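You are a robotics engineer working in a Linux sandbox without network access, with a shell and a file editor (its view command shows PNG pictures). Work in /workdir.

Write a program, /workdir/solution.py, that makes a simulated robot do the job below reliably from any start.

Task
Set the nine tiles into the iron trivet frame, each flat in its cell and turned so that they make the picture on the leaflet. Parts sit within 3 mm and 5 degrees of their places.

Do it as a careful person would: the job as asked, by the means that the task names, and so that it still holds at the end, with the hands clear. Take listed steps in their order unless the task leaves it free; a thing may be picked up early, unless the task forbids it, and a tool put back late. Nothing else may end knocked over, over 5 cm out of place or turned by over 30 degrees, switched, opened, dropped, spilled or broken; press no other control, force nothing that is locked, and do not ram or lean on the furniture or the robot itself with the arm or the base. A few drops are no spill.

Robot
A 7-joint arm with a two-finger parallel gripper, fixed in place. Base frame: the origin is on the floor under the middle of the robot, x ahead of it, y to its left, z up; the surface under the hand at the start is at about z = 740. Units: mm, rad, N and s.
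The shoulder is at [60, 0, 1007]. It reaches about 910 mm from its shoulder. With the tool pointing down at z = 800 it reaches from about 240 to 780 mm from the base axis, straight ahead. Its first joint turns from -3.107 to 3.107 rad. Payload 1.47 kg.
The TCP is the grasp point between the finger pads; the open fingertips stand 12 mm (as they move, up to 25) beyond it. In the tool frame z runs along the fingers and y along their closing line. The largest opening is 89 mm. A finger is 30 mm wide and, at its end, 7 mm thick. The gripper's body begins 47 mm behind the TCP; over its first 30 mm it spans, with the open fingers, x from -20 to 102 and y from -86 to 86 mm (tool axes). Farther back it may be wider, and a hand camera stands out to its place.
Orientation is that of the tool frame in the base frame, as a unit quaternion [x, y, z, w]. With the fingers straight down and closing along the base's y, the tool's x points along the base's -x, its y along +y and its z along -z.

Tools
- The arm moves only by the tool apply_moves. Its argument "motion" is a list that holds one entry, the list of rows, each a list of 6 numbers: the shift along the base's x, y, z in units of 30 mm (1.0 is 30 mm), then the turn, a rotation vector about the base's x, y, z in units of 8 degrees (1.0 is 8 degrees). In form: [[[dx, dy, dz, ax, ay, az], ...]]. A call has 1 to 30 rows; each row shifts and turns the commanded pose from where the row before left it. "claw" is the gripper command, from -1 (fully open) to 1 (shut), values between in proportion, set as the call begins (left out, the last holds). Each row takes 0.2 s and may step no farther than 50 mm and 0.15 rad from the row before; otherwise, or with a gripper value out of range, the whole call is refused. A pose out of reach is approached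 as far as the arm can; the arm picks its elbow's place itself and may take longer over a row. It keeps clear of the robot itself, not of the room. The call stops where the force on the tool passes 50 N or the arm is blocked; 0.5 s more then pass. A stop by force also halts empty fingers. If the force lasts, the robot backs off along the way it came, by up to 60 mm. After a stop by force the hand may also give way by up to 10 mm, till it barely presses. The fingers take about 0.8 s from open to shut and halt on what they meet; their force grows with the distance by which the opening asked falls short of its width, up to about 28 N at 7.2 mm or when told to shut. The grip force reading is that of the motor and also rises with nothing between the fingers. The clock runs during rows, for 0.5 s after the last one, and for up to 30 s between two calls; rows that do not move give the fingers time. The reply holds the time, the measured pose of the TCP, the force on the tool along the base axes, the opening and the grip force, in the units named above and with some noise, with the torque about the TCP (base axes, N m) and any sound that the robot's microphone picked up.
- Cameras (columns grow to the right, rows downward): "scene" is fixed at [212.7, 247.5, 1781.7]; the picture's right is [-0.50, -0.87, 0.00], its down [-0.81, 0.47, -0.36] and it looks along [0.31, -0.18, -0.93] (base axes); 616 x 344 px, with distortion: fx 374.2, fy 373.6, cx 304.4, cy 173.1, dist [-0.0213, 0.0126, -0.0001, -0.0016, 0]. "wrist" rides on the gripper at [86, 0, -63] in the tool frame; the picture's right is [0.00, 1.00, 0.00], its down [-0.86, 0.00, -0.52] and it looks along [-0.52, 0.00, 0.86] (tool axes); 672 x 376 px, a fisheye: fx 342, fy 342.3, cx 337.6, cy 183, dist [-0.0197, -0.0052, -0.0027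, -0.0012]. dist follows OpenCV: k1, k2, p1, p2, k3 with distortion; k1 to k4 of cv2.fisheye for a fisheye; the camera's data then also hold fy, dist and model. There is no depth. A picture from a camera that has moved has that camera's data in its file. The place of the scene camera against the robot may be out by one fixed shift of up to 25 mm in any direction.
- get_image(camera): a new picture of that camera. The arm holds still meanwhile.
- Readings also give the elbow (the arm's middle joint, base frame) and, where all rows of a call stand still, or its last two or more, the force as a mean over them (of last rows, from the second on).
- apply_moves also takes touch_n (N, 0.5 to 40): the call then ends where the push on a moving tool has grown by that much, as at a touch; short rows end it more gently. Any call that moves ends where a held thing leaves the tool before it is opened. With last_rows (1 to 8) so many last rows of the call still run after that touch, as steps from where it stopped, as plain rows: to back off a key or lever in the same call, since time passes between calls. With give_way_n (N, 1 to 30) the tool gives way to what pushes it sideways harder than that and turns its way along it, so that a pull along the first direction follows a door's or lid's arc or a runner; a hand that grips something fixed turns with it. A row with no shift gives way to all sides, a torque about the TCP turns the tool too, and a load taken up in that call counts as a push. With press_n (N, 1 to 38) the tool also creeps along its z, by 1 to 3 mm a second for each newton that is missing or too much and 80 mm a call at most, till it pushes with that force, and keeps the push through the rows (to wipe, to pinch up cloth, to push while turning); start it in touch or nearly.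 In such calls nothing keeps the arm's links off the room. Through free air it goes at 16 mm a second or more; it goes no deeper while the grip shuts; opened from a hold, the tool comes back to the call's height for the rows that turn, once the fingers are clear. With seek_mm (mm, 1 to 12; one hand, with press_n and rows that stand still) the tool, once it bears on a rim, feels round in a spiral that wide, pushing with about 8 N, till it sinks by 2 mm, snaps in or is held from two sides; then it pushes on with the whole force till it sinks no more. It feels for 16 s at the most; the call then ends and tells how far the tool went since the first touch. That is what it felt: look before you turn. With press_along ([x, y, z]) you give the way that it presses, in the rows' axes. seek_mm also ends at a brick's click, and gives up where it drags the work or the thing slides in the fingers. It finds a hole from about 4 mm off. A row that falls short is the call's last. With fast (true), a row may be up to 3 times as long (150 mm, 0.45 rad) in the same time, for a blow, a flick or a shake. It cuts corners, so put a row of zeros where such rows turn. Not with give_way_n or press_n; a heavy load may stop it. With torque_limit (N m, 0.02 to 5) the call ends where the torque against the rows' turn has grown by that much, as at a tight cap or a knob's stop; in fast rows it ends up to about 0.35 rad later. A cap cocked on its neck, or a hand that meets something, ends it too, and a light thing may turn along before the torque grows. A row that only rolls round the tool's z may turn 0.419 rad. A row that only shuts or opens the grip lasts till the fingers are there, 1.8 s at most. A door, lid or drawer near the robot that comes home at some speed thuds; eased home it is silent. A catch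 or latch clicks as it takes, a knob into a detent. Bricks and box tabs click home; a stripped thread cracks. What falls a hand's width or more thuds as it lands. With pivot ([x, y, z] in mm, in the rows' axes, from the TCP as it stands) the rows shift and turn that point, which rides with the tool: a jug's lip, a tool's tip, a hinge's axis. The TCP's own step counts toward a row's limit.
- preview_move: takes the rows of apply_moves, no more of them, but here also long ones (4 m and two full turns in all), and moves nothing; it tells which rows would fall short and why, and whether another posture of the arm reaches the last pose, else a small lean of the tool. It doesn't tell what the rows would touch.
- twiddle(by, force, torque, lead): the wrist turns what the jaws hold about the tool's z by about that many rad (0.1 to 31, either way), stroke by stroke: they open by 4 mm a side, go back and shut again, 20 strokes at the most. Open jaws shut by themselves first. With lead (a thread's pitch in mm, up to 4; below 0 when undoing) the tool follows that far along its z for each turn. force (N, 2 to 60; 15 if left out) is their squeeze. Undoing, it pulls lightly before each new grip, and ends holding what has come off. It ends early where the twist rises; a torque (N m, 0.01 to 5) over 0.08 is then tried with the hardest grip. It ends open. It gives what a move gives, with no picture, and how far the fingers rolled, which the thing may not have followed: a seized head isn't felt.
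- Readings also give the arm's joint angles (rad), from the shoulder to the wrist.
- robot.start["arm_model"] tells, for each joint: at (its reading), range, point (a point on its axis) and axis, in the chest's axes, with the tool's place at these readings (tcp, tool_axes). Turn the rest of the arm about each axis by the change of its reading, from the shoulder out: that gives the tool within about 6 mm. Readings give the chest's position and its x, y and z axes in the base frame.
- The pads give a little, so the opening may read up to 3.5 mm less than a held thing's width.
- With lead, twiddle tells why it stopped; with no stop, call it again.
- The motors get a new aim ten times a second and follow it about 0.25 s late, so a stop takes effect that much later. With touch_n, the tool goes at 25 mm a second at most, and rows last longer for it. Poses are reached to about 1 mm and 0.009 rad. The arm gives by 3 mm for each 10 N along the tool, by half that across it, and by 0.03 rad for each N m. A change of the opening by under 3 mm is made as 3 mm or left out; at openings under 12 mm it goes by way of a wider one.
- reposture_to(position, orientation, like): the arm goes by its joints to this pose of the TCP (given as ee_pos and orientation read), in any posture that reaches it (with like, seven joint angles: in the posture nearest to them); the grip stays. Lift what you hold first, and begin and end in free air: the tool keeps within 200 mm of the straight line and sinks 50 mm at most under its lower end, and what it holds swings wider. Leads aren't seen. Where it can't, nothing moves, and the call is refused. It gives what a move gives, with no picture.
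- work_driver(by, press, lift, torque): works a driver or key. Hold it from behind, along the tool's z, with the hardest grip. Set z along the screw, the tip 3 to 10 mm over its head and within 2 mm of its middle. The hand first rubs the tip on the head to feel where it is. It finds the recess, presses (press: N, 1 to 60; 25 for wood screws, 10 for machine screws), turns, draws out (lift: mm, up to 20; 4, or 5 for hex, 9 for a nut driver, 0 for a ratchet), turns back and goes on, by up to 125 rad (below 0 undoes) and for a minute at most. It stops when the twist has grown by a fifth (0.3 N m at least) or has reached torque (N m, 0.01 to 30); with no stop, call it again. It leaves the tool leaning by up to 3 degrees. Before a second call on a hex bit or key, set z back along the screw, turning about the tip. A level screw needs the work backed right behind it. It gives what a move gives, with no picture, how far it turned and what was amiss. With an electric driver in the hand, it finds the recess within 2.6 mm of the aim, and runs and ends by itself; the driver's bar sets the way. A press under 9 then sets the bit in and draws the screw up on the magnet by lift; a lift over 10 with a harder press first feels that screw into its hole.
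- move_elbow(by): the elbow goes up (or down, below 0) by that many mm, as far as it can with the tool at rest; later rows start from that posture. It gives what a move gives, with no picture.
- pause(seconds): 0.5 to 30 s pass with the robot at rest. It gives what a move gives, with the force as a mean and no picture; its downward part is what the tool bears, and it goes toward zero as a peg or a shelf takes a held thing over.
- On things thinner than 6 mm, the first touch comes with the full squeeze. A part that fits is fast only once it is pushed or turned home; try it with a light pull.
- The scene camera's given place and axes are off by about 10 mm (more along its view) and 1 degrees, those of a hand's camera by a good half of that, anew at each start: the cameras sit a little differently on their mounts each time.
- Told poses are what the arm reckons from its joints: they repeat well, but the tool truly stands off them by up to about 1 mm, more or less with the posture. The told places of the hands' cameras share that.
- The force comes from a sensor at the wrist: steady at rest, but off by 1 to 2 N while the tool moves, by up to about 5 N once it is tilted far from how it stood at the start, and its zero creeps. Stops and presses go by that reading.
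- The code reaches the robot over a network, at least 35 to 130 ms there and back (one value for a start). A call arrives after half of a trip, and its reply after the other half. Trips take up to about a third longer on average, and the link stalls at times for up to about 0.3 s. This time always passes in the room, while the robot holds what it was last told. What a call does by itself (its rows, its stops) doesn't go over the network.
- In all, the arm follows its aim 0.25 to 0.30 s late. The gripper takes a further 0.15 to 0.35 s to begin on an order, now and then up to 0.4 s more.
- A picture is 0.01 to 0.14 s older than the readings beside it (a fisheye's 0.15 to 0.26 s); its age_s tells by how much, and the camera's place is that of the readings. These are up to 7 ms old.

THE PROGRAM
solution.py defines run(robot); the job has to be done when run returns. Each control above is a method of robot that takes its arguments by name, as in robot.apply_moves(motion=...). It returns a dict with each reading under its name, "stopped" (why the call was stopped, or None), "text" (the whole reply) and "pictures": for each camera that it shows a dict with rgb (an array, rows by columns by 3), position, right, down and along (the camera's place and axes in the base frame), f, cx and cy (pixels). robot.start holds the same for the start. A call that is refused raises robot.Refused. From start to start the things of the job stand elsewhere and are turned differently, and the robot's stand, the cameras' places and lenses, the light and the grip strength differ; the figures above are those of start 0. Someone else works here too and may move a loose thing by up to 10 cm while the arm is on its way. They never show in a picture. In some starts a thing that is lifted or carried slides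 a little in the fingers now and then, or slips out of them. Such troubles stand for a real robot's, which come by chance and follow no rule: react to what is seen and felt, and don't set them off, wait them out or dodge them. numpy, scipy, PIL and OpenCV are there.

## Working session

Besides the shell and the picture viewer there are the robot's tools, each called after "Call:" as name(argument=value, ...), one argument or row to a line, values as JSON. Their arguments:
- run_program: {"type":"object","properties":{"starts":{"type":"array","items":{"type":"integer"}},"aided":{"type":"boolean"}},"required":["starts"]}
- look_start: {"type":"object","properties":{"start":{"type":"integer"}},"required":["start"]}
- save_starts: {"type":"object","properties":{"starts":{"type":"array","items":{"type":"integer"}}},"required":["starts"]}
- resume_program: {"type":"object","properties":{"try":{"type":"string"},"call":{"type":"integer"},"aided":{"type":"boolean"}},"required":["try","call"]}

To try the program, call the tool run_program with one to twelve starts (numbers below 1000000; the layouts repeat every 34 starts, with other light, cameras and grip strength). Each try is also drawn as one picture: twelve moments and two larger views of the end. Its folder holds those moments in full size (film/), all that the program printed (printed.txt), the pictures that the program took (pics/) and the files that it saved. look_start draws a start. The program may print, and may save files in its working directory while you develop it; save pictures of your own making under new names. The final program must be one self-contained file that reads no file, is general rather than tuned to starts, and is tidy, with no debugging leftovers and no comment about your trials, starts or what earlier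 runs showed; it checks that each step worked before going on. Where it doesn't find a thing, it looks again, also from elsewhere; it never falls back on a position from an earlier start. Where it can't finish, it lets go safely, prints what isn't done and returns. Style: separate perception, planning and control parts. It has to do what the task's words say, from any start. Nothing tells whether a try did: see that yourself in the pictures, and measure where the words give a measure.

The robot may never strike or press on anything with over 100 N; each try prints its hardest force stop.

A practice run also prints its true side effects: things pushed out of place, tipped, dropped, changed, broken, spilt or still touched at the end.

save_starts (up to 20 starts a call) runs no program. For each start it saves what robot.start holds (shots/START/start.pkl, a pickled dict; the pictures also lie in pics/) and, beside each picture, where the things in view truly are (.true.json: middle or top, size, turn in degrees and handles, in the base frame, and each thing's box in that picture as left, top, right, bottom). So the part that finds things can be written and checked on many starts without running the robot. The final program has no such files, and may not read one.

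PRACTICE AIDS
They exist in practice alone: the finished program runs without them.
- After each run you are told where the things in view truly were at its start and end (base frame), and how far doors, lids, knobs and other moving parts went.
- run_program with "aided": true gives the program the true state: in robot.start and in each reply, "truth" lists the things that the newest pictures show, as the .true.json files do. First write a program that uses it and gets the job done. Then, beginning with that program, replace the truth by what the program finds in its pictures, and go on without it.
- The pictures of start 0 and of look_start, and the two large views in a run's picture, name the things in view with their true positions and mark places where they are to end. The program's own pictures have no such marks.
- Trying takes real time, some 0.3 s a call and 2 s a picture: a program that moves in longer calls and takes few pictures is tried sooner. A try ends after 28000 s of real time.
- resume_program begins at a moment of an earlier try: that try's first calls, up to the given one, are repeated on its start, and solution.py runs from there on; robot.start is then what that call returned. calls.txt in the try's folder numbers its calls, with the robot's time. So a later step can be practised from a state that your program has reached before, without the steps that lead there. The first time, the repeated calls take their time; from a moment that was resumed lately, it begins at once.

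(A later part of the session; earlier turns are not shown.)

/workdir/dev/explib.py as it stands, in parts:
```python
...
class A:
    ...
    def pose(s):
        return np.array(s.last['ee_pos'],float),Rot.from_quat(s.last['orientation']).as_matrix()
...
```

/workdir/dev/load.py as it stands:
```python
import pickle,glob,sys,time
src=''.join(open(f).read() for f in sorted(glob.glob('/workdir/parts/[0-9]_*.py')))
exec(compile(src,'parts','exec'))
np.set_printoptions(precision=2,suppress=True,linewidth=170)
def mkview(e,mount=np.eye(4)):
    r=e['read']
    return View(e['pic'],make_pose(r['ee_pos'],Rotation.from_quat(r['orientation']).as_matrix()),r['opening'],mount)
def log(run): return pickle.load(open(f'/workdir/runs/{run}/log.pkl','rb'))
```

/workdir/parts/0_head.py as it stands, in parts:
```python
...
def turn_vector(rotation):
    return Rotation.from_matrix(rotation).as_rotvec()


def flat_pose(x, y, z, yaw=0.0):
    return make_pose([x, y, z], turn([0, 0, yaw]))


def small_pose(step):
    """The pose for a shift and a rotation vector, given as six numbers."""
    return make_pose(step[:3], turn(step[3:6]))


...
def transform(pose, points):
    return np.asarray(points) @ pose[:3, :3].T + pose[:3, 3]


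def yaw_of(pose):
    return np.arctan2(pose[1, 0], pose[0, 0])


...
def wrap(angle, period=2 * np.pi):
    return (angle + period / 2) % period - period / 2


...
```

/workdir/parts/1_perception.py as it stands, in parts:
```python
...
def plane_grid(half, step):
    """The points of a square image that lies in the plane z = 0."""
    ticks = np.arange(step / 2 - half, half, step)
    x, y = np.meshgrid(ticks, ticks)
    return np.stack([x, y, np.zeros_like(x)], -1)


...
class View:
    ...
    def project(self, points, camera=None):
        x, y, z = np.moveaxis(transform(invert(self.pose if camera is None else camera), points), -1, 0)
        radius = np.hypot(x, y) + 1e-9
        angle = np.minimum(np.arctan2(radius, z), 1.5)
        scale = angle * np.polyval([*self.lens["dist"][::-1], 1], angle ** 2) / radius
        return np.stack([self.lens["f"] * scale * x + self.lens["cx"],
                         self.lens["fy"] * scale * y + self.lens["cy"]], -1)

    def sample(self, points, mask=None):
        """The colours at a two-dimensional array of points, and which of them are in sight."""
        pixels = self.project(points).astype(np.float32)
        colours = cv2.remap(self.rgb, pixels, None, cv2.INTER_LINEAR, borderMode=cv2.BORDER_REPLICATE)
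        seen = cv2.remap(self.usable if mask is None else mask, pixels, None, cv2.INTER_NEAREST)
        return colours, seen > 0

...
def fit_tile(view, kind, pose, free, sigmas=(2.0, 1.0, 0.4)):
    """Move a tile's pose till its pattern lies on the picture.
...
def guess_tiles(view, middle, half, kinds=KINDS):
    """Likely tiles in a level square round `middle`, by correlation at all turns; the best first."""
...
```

View /workdir/dev/a.png

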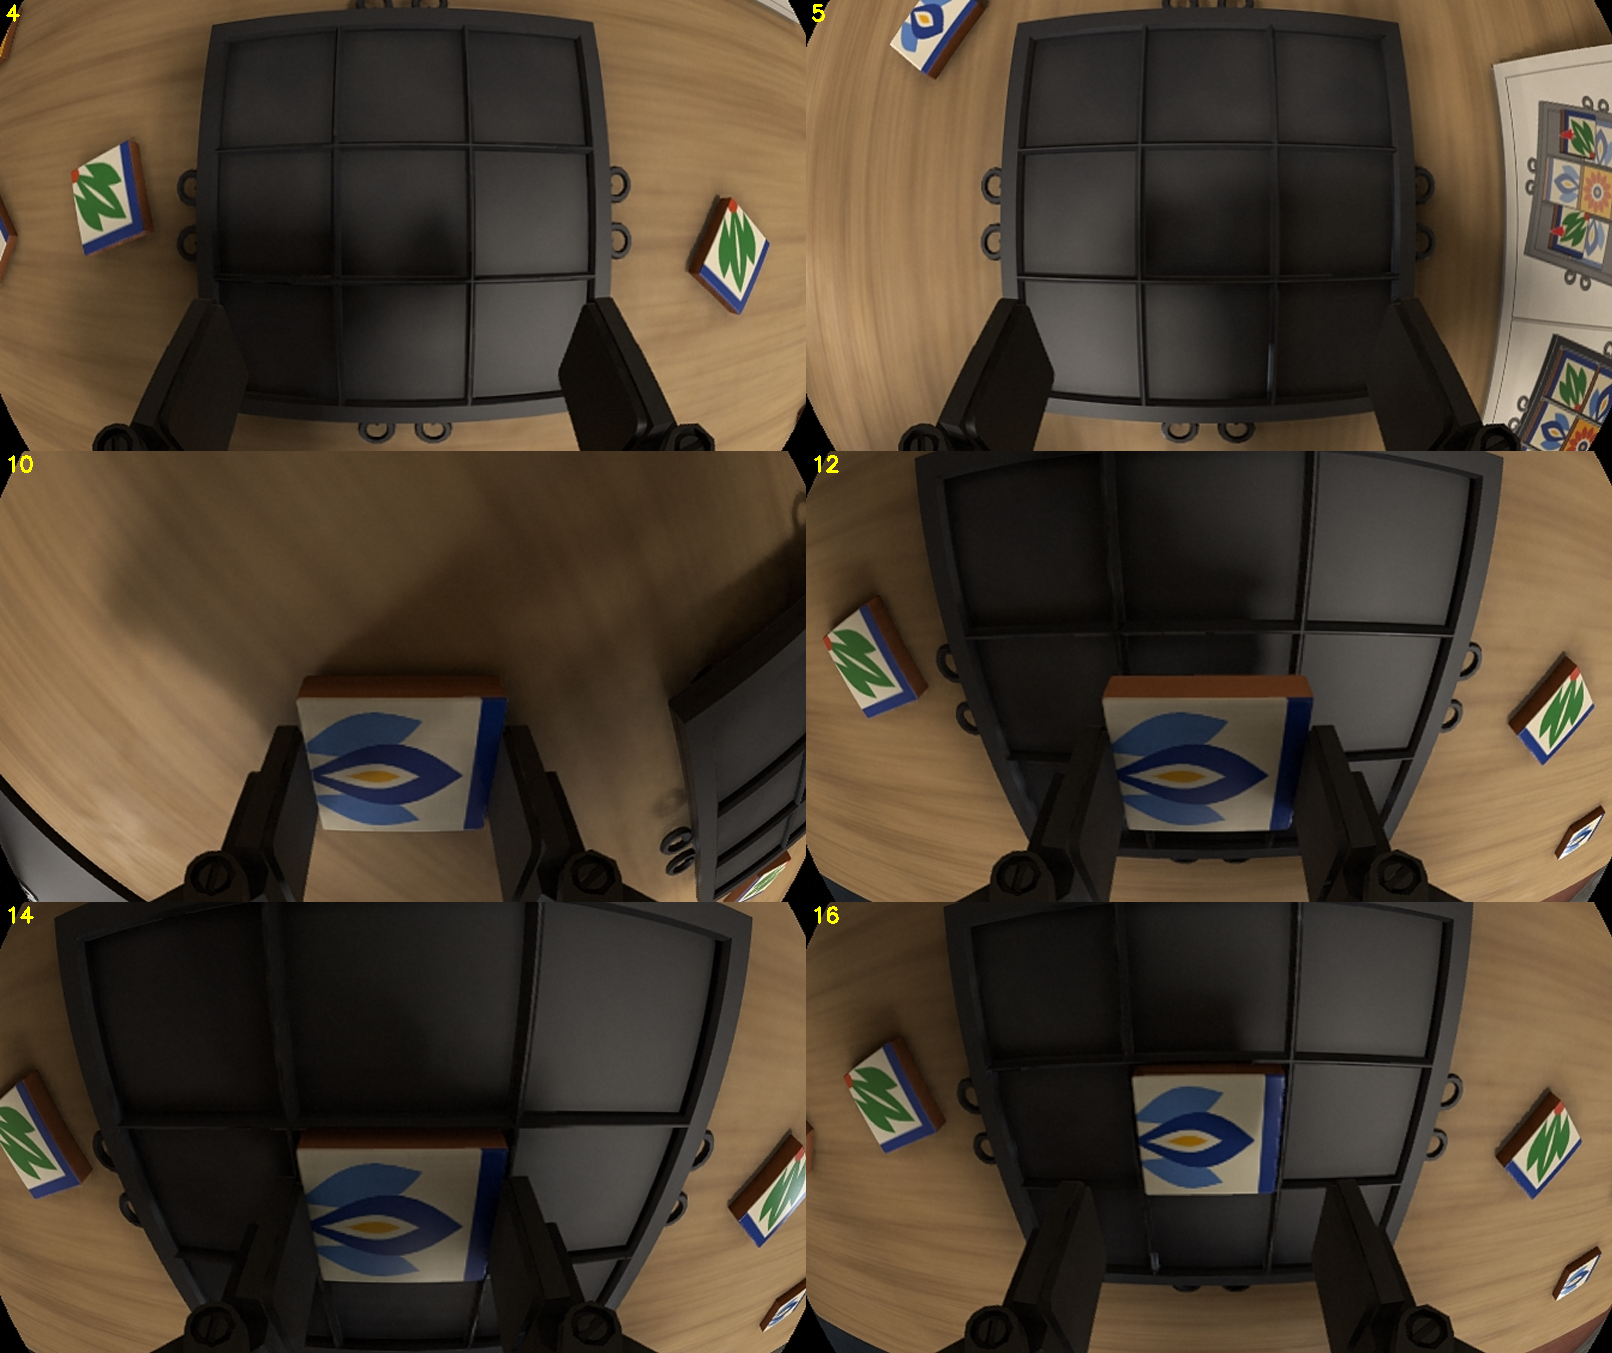

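```bash
cd /workdir && cat dev/t4.py dev/t5.py dev/t1.py; cat shots/0/pics/*wrist.true.json | head -60
```

```text
exec(open('/workdir/dev/t2.py').read().split('D=fits()')[0])
def ba(obs):
    keys=sorted({tuple(t['centre']) for v,f,t in obs})
    T0={tuple(t['centre']):np.r_[t['centre'][:2],np.radians(t['yaw']+90)] for v,f,t in obs}
    px=[v.project(transform(f.pose,FACE_CORNERS)) for v,f,t in obs]
    def F(x):
        M=small_pose(x[:6]);r=[]
        for (v,f,t),p in zip(obs,px):
            i=keys.index(tuple(t['centre']));a=x[6+4*i:10+4*i]
            r.append((v.project(transform(flat_pose(a[0],a[1],751,a[2]),FACE_CORNERS*(1+a[3])),v.told@M)-p).ravel())
        return np.concatenate(r)
    R=least_squares(F,np.r_[np.zeros(6),np.concatenate([np.r_[T0[k],0] for k in keys])],x_scale='jac')
    return small_pose(R.x[:6]),{k:R.x[6+4*i:10+4*i] for i,k in enumerate(keys)},R.fun.std()
G=plane_grid(28,.25)
for k in KINDS:
    p=np.array(PAR[k]);
x=None
for rnd in range(3):
    D=fits();ims={k:[] for k in KINDS};sc={k:[] for k in KINDS};tl={k:[] for k in KINDS};rm=[];dd=[]
    for s in D:
        M,P,rms=ba([o for o in D[s] if o[1].score>.9]);rm.append(rms)
        for v,f,t in D[s]:
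            a=P[tuple(t['centre'])];sc[f.kind].append(a[3]);dd.append((s,f.kind,a[:2]-t['centre'][:2],a[2]))
            tl[f.kind].append(np.degrees(tilt_of(v.told@M@invert(v.told)@f.pose)))
            v.set_mount(M);g=fit_tile(v,f.kind,flat_pose(a[0],a[1],751,a[2]),False,(1,.4))
            if f.score>.96:
                c=v.sample(transform(g.pose,G))[0];ims[f.kind].append(c/c[20:-20,20:-20].mean((0,1))*PATTERNS[f.kind].mean((0,1)))
    print('rms',np.round(rm,2),'scale',{k:round(100*np.mean(sc[k]),2) for k in KINDS},'tilt',{k:(np.mean(tl[k]).round(2),np.max(tl[k]).round(2)) for k in KINDS})
    avg={k:np.mean(ims[k],0) for k in KINDS}
    def resid(k):
        a=avg[k][22:-22,22:-22];m=blur(paint(k,.25),1.3)
        A=np.c_[m.reshape(-1,3),np.ones(m.size//3)];B=a.reshape(-1,3)@[.3,.59,.11]
        r=(B-A@np.linalg.lstsq(A,B,rcond=None)[0]).reshape(a.shape[:2]).astype(np.float32)
        return (r-blur(r,12)).ravel()
    if x is None:
        for k in KINDS:
            p=np.array(PAR[k]);
            if k=='leaf': p[[0,1,2,3,4,6,7,9,10,12]]+=.3
            PAR[k][:]=p*SC[k];SC[k]=1;OFF[k]=(0,0)
    x=np.r_[LENS,PAR['petal'],PAR['leaf'],PAR['sunflower']]
    def setp(x):
        LENS[:]=x[:2];PAR['petal'][:]=x[2:17];PAR['leaf'][:]=x[17:31];PAR['sunflower'][:]=x[31:]
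    def F(x):
        setp(x);return np.concatenate([resid(k) for k in KINDS])
    h=np.r_[.03,.03,[.15]*(len(x)-2)]
    for it in range(4):
        r=F(x);J=np.array([(F(x+np.eye(len(x))[i]*h[i])-F(x-np.eye(len(x))[i]*h[i]))/2/h[i] for i in range(len(x))]).T
        x=x-np.linalg.solve(J.T@J+np.eye(len(x))*1e3,J.T@r)
    setp(x)
    for k in KINDS: PATTERNS[k]=paint(k,.5)
print(r.std(),np.round(LENS,3),{k:np.round(v,2).tolist() for k,v in PAR.items()})
for k in KINDS:
    a=avg[k]
    def edge(p,lo,hi):
        g=np.linalg.norm(np.diff(p,axis=0),axis=1)[lo:hi];i=g.argmax();j=np.arange(max(i-3,0),min(i+4,len(g)));w=g[j]**2;return ((j*w).sum()/w.sum()+lo+1)*.25-28
    px=a[16:30].mean(0)+a[186:200].mean(0);py=a[:,150:180].mean(1)
    print(k,np.round([edge(px,2,20),edge(px,204,222),edge(py,2,20),edge(py,204,222)],2))
exec(open('/workdir/dev/load.py').read())
sys.path.insert(0,'dev');from explib import fk
for s in [0,5,12,18,26,30]:
    obs=[]
    for e in log(f'007_start{s}'):
        if 'tile' not in e: continue
        t=e['tile'];k=t['name'].split()[0];v=mkview(e);v.q=np.array(e['read']['joint angles'])
        p=flat_pose(*t['centre'][:2],751,np.radians(t['yaw']+90))
        g=guess_tiles(v,p[:3,3],50,[k])
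        q=g[0].pose@flat_pose(0,0,0,round(wrap(yaw_of(p)-yaw_of(g[0].pose))/QUARTER)*QUARTER)
        f=fit_tile(v,k,q,True)
        if f.score>.96: obs.append((v,f,t))
    keys=sorted({tuple(t['centre']) for v,f,t in obs})
    T0={tuple(t['centre']):np.r_[t['centre'][:2],np.radians(t['yaw']+90)] for v,f,t in obs}
    px=[v.project(transform(f.pose,FACE_CORNERS)) for v,f,t in obs]
    for v,f,t in obs:
        b=make_pose(*fk(v.q));v.J=[]
        for i in range(7):
            d=make_pose(*fk(v.q+1e-4*np.eye(7)[i]))@invert(b);v.J.append((d-np.eye(4))/1e-4)
        v.J=np.array(v.J)
    for mode in ['','lens','joint']:
        def F(x):
            M=small_pose(x[:6]);r=[]
            for (v,f,t),p in zip(obs,px):
                i=keys.index(tuple(t['centre']));a=x[17+3*i:20+3*i]
                C=(np.eye(4)+np.tensordot(x[10:17]*.002,v.J,1))@v.told@M
                q=v.project(transform(flat_pose(a[0],a[1],751,a[2]),FACE_CORNERS),C)
                c=np.array([v.lens['cx'],v.lens['cy']]);rr=(((q-c)/342)**2).sum(1)[:,None]
                r.append(((q-c)*(1+x[6]*.01+x[7]*.01*rr)+c+x[8:10]-p).ravel())
            return np.r_[np.concatenate(r),x[6:10]*(.1 if mode=='lens' else 1e3),x[10:17]*(.3 if mode=='joint' else 1e3)]
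        R=least_squares(F,np.r_[np.zeros(17),np.concatenate([T0[k] for k in keys])],x_scale='jac');x=R.x
        print(s,mode,'%.2f'%R.fun[:-11].std(),x[:3],np.degrees(x[3:6]),x[6:10] if mode=='lens' else x[10:17]*2 if mode else '',np.array([x[17+3*i:19+3*i]-k[:2] for i,k in enumerate(keys)]).ravel() if mode!='lens' else '')
exec(open('/workdir/dev/load.py').read())
import json
for s in [0,18,23]:
    L=log(f'007_start{s}')
    T=[t for t in json.load(open(f'shots/{s}/pics/000_scene.true.json'))['things'] if 'tile' in t['name']]
    for e in L[:3]:
        v=mkview(e);t0=time.time()
        g=distinct(guess_tiles(v,[580,0,751],600));t1=time.time()
        out=[]
        for t in g[:16]:
            f=fit_tile(v,t.kind,t.pose,False,(2,1))
            tt=min(T,key=lambda x:np.linalg.norm(np.array(x['centre'][:2])-f.pose[:2,3]))
            d=np.linalg.norm(np.array(tt['centre'][:2])-f.pose[:2,3])
            ok=d<25 and tt['name'].startswith(t.kind)
            out.append(f"{t.kind[0]}{t.score:.2f}/{f.score:.2f}"+(f"[{d:.0f},{wrap(np.degrees(yaw_of(f.pose))-tt['yaw'],90 if t.kind[0]=='s' else 360):.0f}]" if ok else 'X'))
        print(s,len(g),f'{t1-t0:.1f}s {time.time()-t1:.1f}s',' '.join(out))
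{"time_s": 0.0, "things": [{"name": "sunflower tile", "centre": [711.0, 350.0, 745.0], "size": [50.0, 50.0, 11.0], "yaw": 1.0, "tilt": 0, "foot_top_z": [740.0, 751.0], "box": [627, 221, 654, 249]}, {"name": "petal tile", "centre": [372.0, -362.0, 745.0], "size": [50.0, 50.0, 11.0], "yaw": -162.0, "tilt": 0, "foot_top_z": [740.0, 751.0], "box": [151, -53, 232, 23]}, {"name": "petal tile", "centre": [393.0, 111.0, 745.0], "size": [50.0, 50.0, 11.0], "yaw": -125.0, "tilt": 0, "foot_top_z": [740.0, 751.0], "box": [583, -1, 640, 74]}, {"name": "petal tile", "centre": [571.0, -461.0, 745.0], "size": [50.0, 50.0, 11.0], "yaw": -89.0, "tilt": 0, "foot_top_z": [740.0, 751.0], "box": [118, 146, 165, 187]}, {"name": "petal tile", "centre": [542.0, 303.0, 745.0], "size": [50.0, 50.0, 11.0], "yaw": -133.0, "tilt": 0, "foot_top_z": [740.0, 751.0], "box": [648, 130, 673, 175]}, {"name": "leaf tile", "centre": [564.0, 160.0, 745.0], "size": [50.0, 50.0, 11.0], "yaw": 106.0, "tilt": 0, "foot_top_z": [740.0, 751.0], "box": [592, 141, 625, 184]}, {"name": "leaf tile", "centre": [529.0, -188.0, 745.0], "size": [50.0, 50.0, 11.0], "yaw": 54.0, "tilt": 0, "foot_top_z": [740.0, 751.0], "box": [336, 96, 405, 160]}, {"name": "leaf tile", "centre": [501.0, -356.0, 745.0], "size": [50.0, 50.0, 11.0], "yaw": -67.0, "tilt": 0, "foot_top_z": [740.0, 751.0], "box": [176, 73, 242, 138]}, {"name": "leaf tile", "centre": [642.0, -390.0, 745.0], "size": [50.0, 50.0, 11.0], "yaw": -85.0, "tilt": 0, "foot_top_z": [740.0, 751.0], "box": [180, 196, 228, 237]}, {"name": "iron trivet frame", "centre": [555.0, 0.0, 751.0], "size": [213.0, 213.0, 23.0], "yaw": -90.0, "tilt": 0, "foot_top_z": [740.0, 763.0], "box": [439, 55, 608, 233]}, {"name": "leaflet", "centre": [813.0, -125.0, 873.0], "size": [420.0, 193.0, 265.0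], "yaw": -90.0, "tilt": 0, "foot_top_z": [740.0, 1005.0], "box": [221, 249, 561, 456]}]}
```

```bash
cd /workdir && cat > parts/2_calib.py <<'EOF'


# ---- The camera's mount -----------------------------------------------------

def fit_mount(sightings):
    """How far the camera sits off its told pose, from views of one tile that lies on the table.

    Returns that offset and the error that is left, in pixels.
    """
    pixels = [view.project(transform(tile.pose, FACE_CORNERS)) for view, tile in sightings]
    first = sightings[0][1].pose

    def errors(values):
        corners = transform(flat_pose(*values[6:8], TABLE_Z + TILE_THICKNESS, values[8]), FACE_CORNERS)
        return np.ravel([view.project(corners, view.told @ small_pose(values[:6])) - seen
                         for (view, _), seen in zip(sightings, pixels)])

    prior = 0.3 / np.array([6, 6, 10, 0.015, 0.015, 0.015])
    result = least_squares(lambda values: np.r_[errors(values), prior * values[:6]],
                           np.r_[np.zeros(6), first[:2, 3], yaw_of(first)], x_scale="jac")
    return small_pose(result.x[:6]), float(np.sqrt(np.mean(errors(result.x) ** 2)))
EOF
cat > dev/mounts.py <<'EOF'
exec(open('/workdir/dev/load.py').read())
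out={}
for s in [0,5,7,12,18,23,26,30]:
    obs={}
    for e in log(f'007_start{s}'):
        if 'tile' not in e: continue
        t=e['tile'];k=t['name'].split()[0];v=mkview(e)
        p=flat_pose(*t['centre'][:2],751,np.radians(t['yaw']+90))
        g=guess_tiles(v,p[:3,3],50,[k])
        q=g[0].pose@flat_pose(0,0,0,round(wrap(yaw_of(p)-yaw_of(g[0].pose))/QUARTER)*QUARTER)
        f=fit_tile(v,k,q,True)
        if f.score>.9: obs.setdefault(k,[]).append((v,f))
    Ms=[]
    for k,o in obs.items():
        M,r=fit_mount(o);x=np.r_[M[:3,3],turn_vector(M[:3,:3])];print(s,k,len(o),'%.2f'%r,x[:3],np.degrees(x[3:]));Ms.append(x)
    out[s]=small_pose(np.median(Ms,0))
pickle.dump(out,open('dev/mounts.pkl','wb'))
EOF
python dev/mounts.py
cat > dev/t6.py <<'EOF'
exec(open('/workdir/dev/load.py').read())
M=pickle.load(open('dev/mounts.pkl','rb'))
ims=[]
for s in [0,18,30]:
    E=[e for e in log(f'007_start{s}') if 'frame' in e]
    row=[]
    for e in [E[0],E[1],E[3],E[4]]:
        v=mkview(e,M[s]);c=e['frame']['centre']
        col,seen=v.sample(transform(flat_pose(c[0],c[1],763),plane_grid(115,.5)))
        im=(255*(col/255)**.6*(.5+.5*seen[...,None])).astype(np.uint8)
        for t in (-87,87,-27,27,-81,81):
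            i=int((t+115)*2);im[i,::8]=im[::8,i]=(0,255,0)
        row.append(im)
    ims.append(np.hstack(row))
cv2.imwrite('dev/a.png',np.vstack(ims)[...,::-1])
EOF
python dev/t6.py
```

```text
0 petal 5 0.17 [-0.6   3.5   8.34] [0.19 0.62 0.03]
0 leaf 5 0.41 [-2.75  3.76  8.26] [ 0.25  1.56 -0.51]
5 sunflower 5 0.13 [ 0.04  3.43 -2.92] [-0.67 -0.29  0.68]
5 petal 5 0.23 [-0.8   3.37 -3.09] [-0.68  0.06  0.37]
5 leaf 5 0.19 [ 0.44  3.63 -3.22] [-0.63 -0.43  0.71]
7 petal 4 0.25 [ -0.24   3.73 -11.17] [-0.34 -0.18  0.24]
7 leaf 5 0.40 [  1.2    4.02 -12.  ] [-0.22 -0.68  0.94]
12 sunflower 5 0.20 [3.37 4.11 4.37] [ 0.74  0.87 -0.49]
12 petal 5 0.47 [3.25 4.49 3.74] [ 0.9   0.79 -0.37]
12 leaf 5 0.16 [3.97 3.65 5.12] [0.64 0.71 0.11]
18 sunflower 5 0.16 [-6.56 -0.73 -7.02] [-0.75  0.5   0.3 ]
18 petal 5 0.17 [-6.56 -0.41 -7.83] [-0.62  0.49  0.49]
18 leaf 4 0.17 [-5.94 -1.12 -7.37] [-0.88  0.23  0.34]
23 petal 4 0.25 [-4.57 -3.06 11.82] [-0.6   0.86 -0.29]
23 leaf 5 0.12 [-3.97 -2.84 11.46] [-0.4   0.52 -0.46]
26 petal 5 0.25 [ 2.81 -3.07 15.64] [ 0.08 -0.16 -0.08]
26 leaf 4 0.41 [-0.11 -1.78 15.3 ] [ 0.69  1.1  -0.55]
30 sunflower 5 0.45 [-6.12  3.14  1.77] [-0.55  0.53  0.96]
30 petal 5 0.50 [-4.84  2.96  1.51] [-0.6  -0.02  1.18]
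30 leaf 4 0.22 [-4.63  2.5   1.97] [-0.86 -0.04  0.21]
```

View /workdir/dev/a.png

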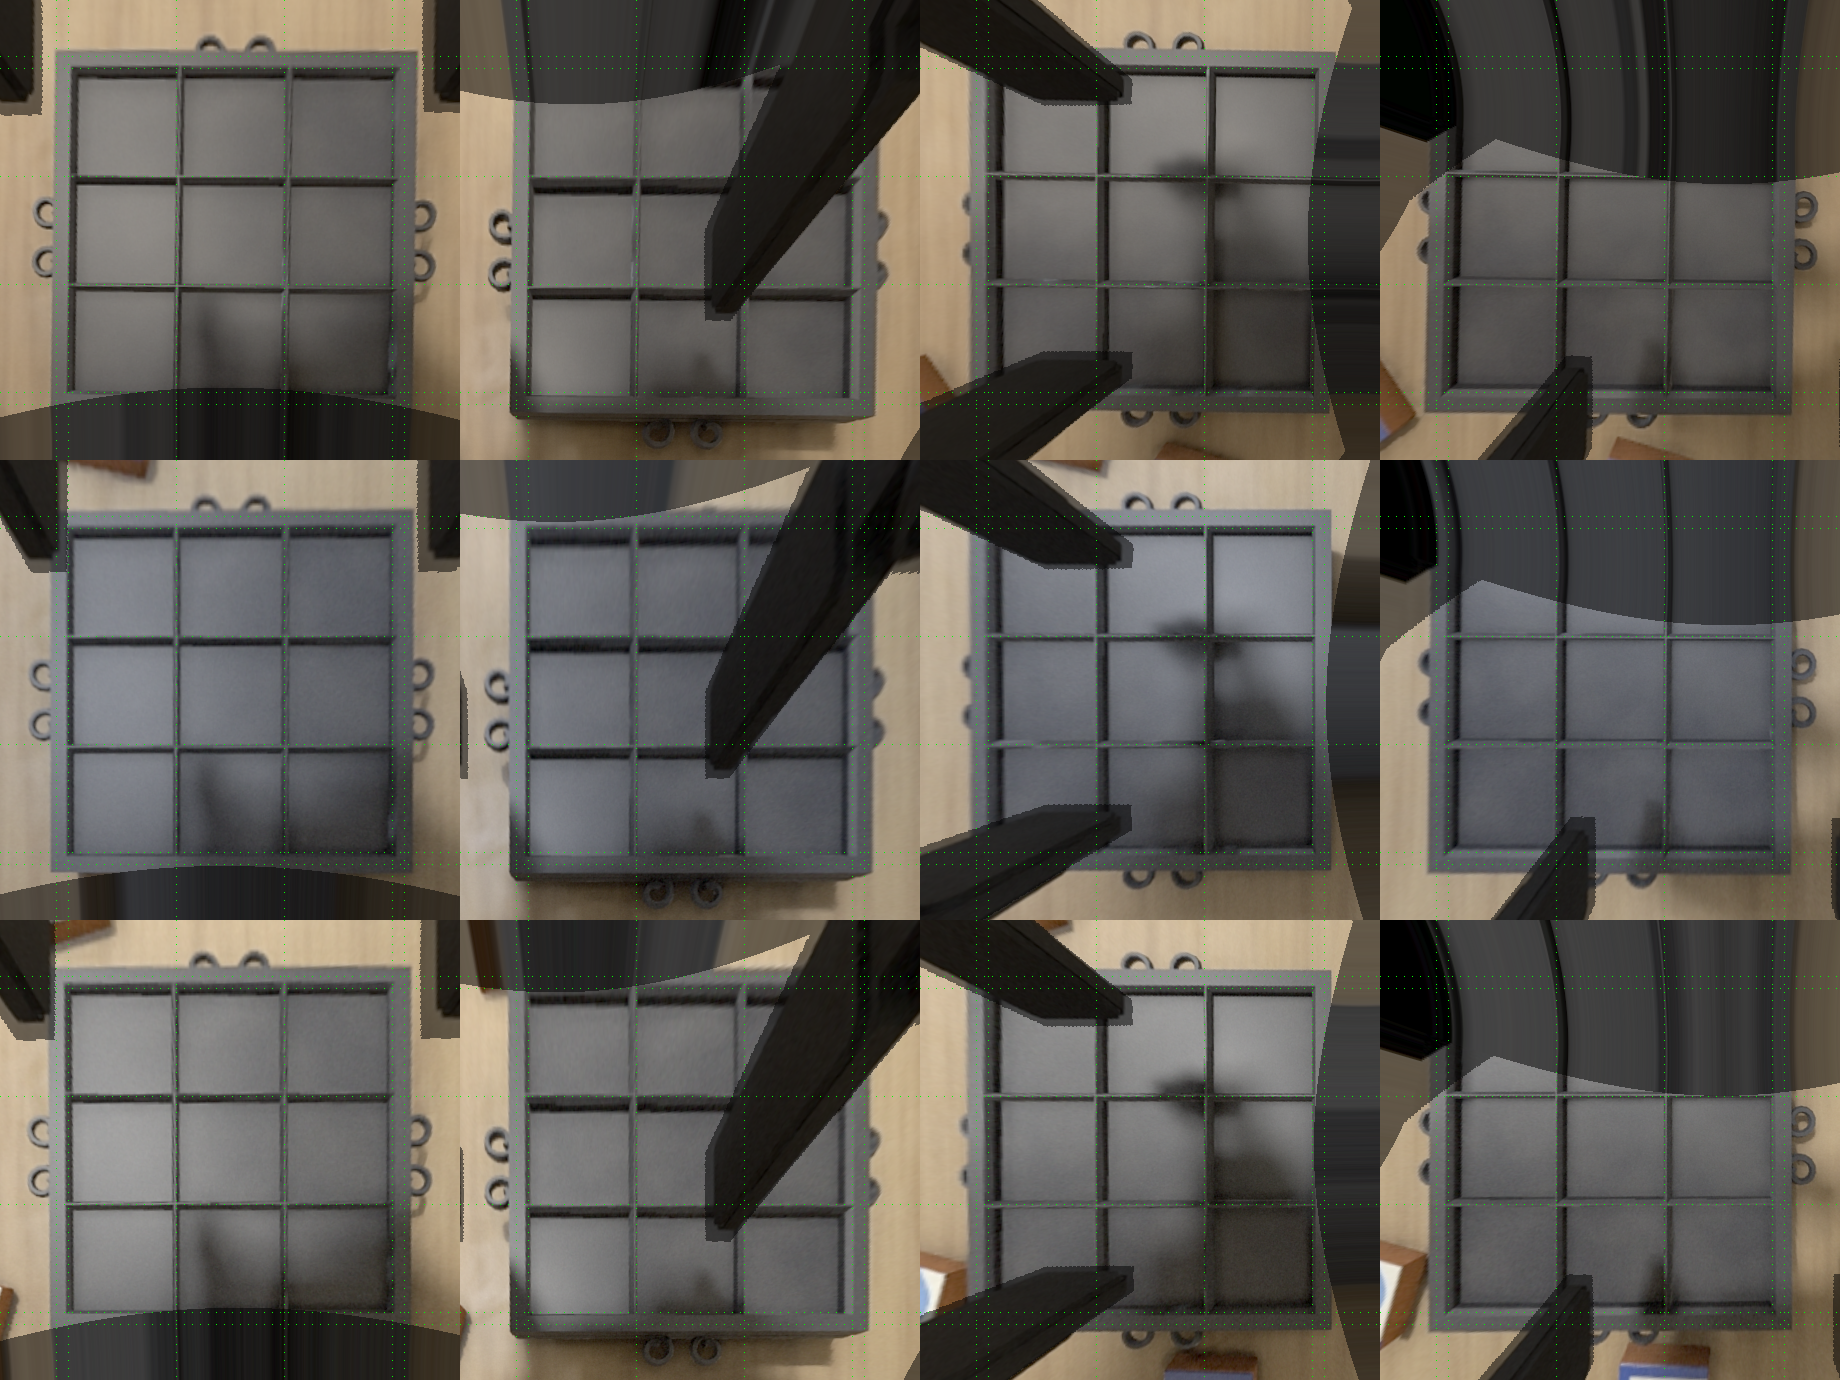

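```bash
cd /workdir && cat > dev/t7.py <<'EOF'
exec(open('/workdir/dev/load.py').read())
M=pickle.load(open('dev/mounts.pkl','rb'))
rows=[]
for s in [0,7,18,23]:
    row=[]
    for e in log(f'007_start{s}')[:3]:
        v=mkview(e,M[s])
        row.append(cv2.resize(v.rgb.astype(np.uint8),None,fx=.9,fy=.9))
    rows.append(np.hstack(row))
cv2.imwrite('dev/a.png',np.vstack(rows)[...,::-1])
EOF
python dev/t7.py
```

```text
(no output)
```

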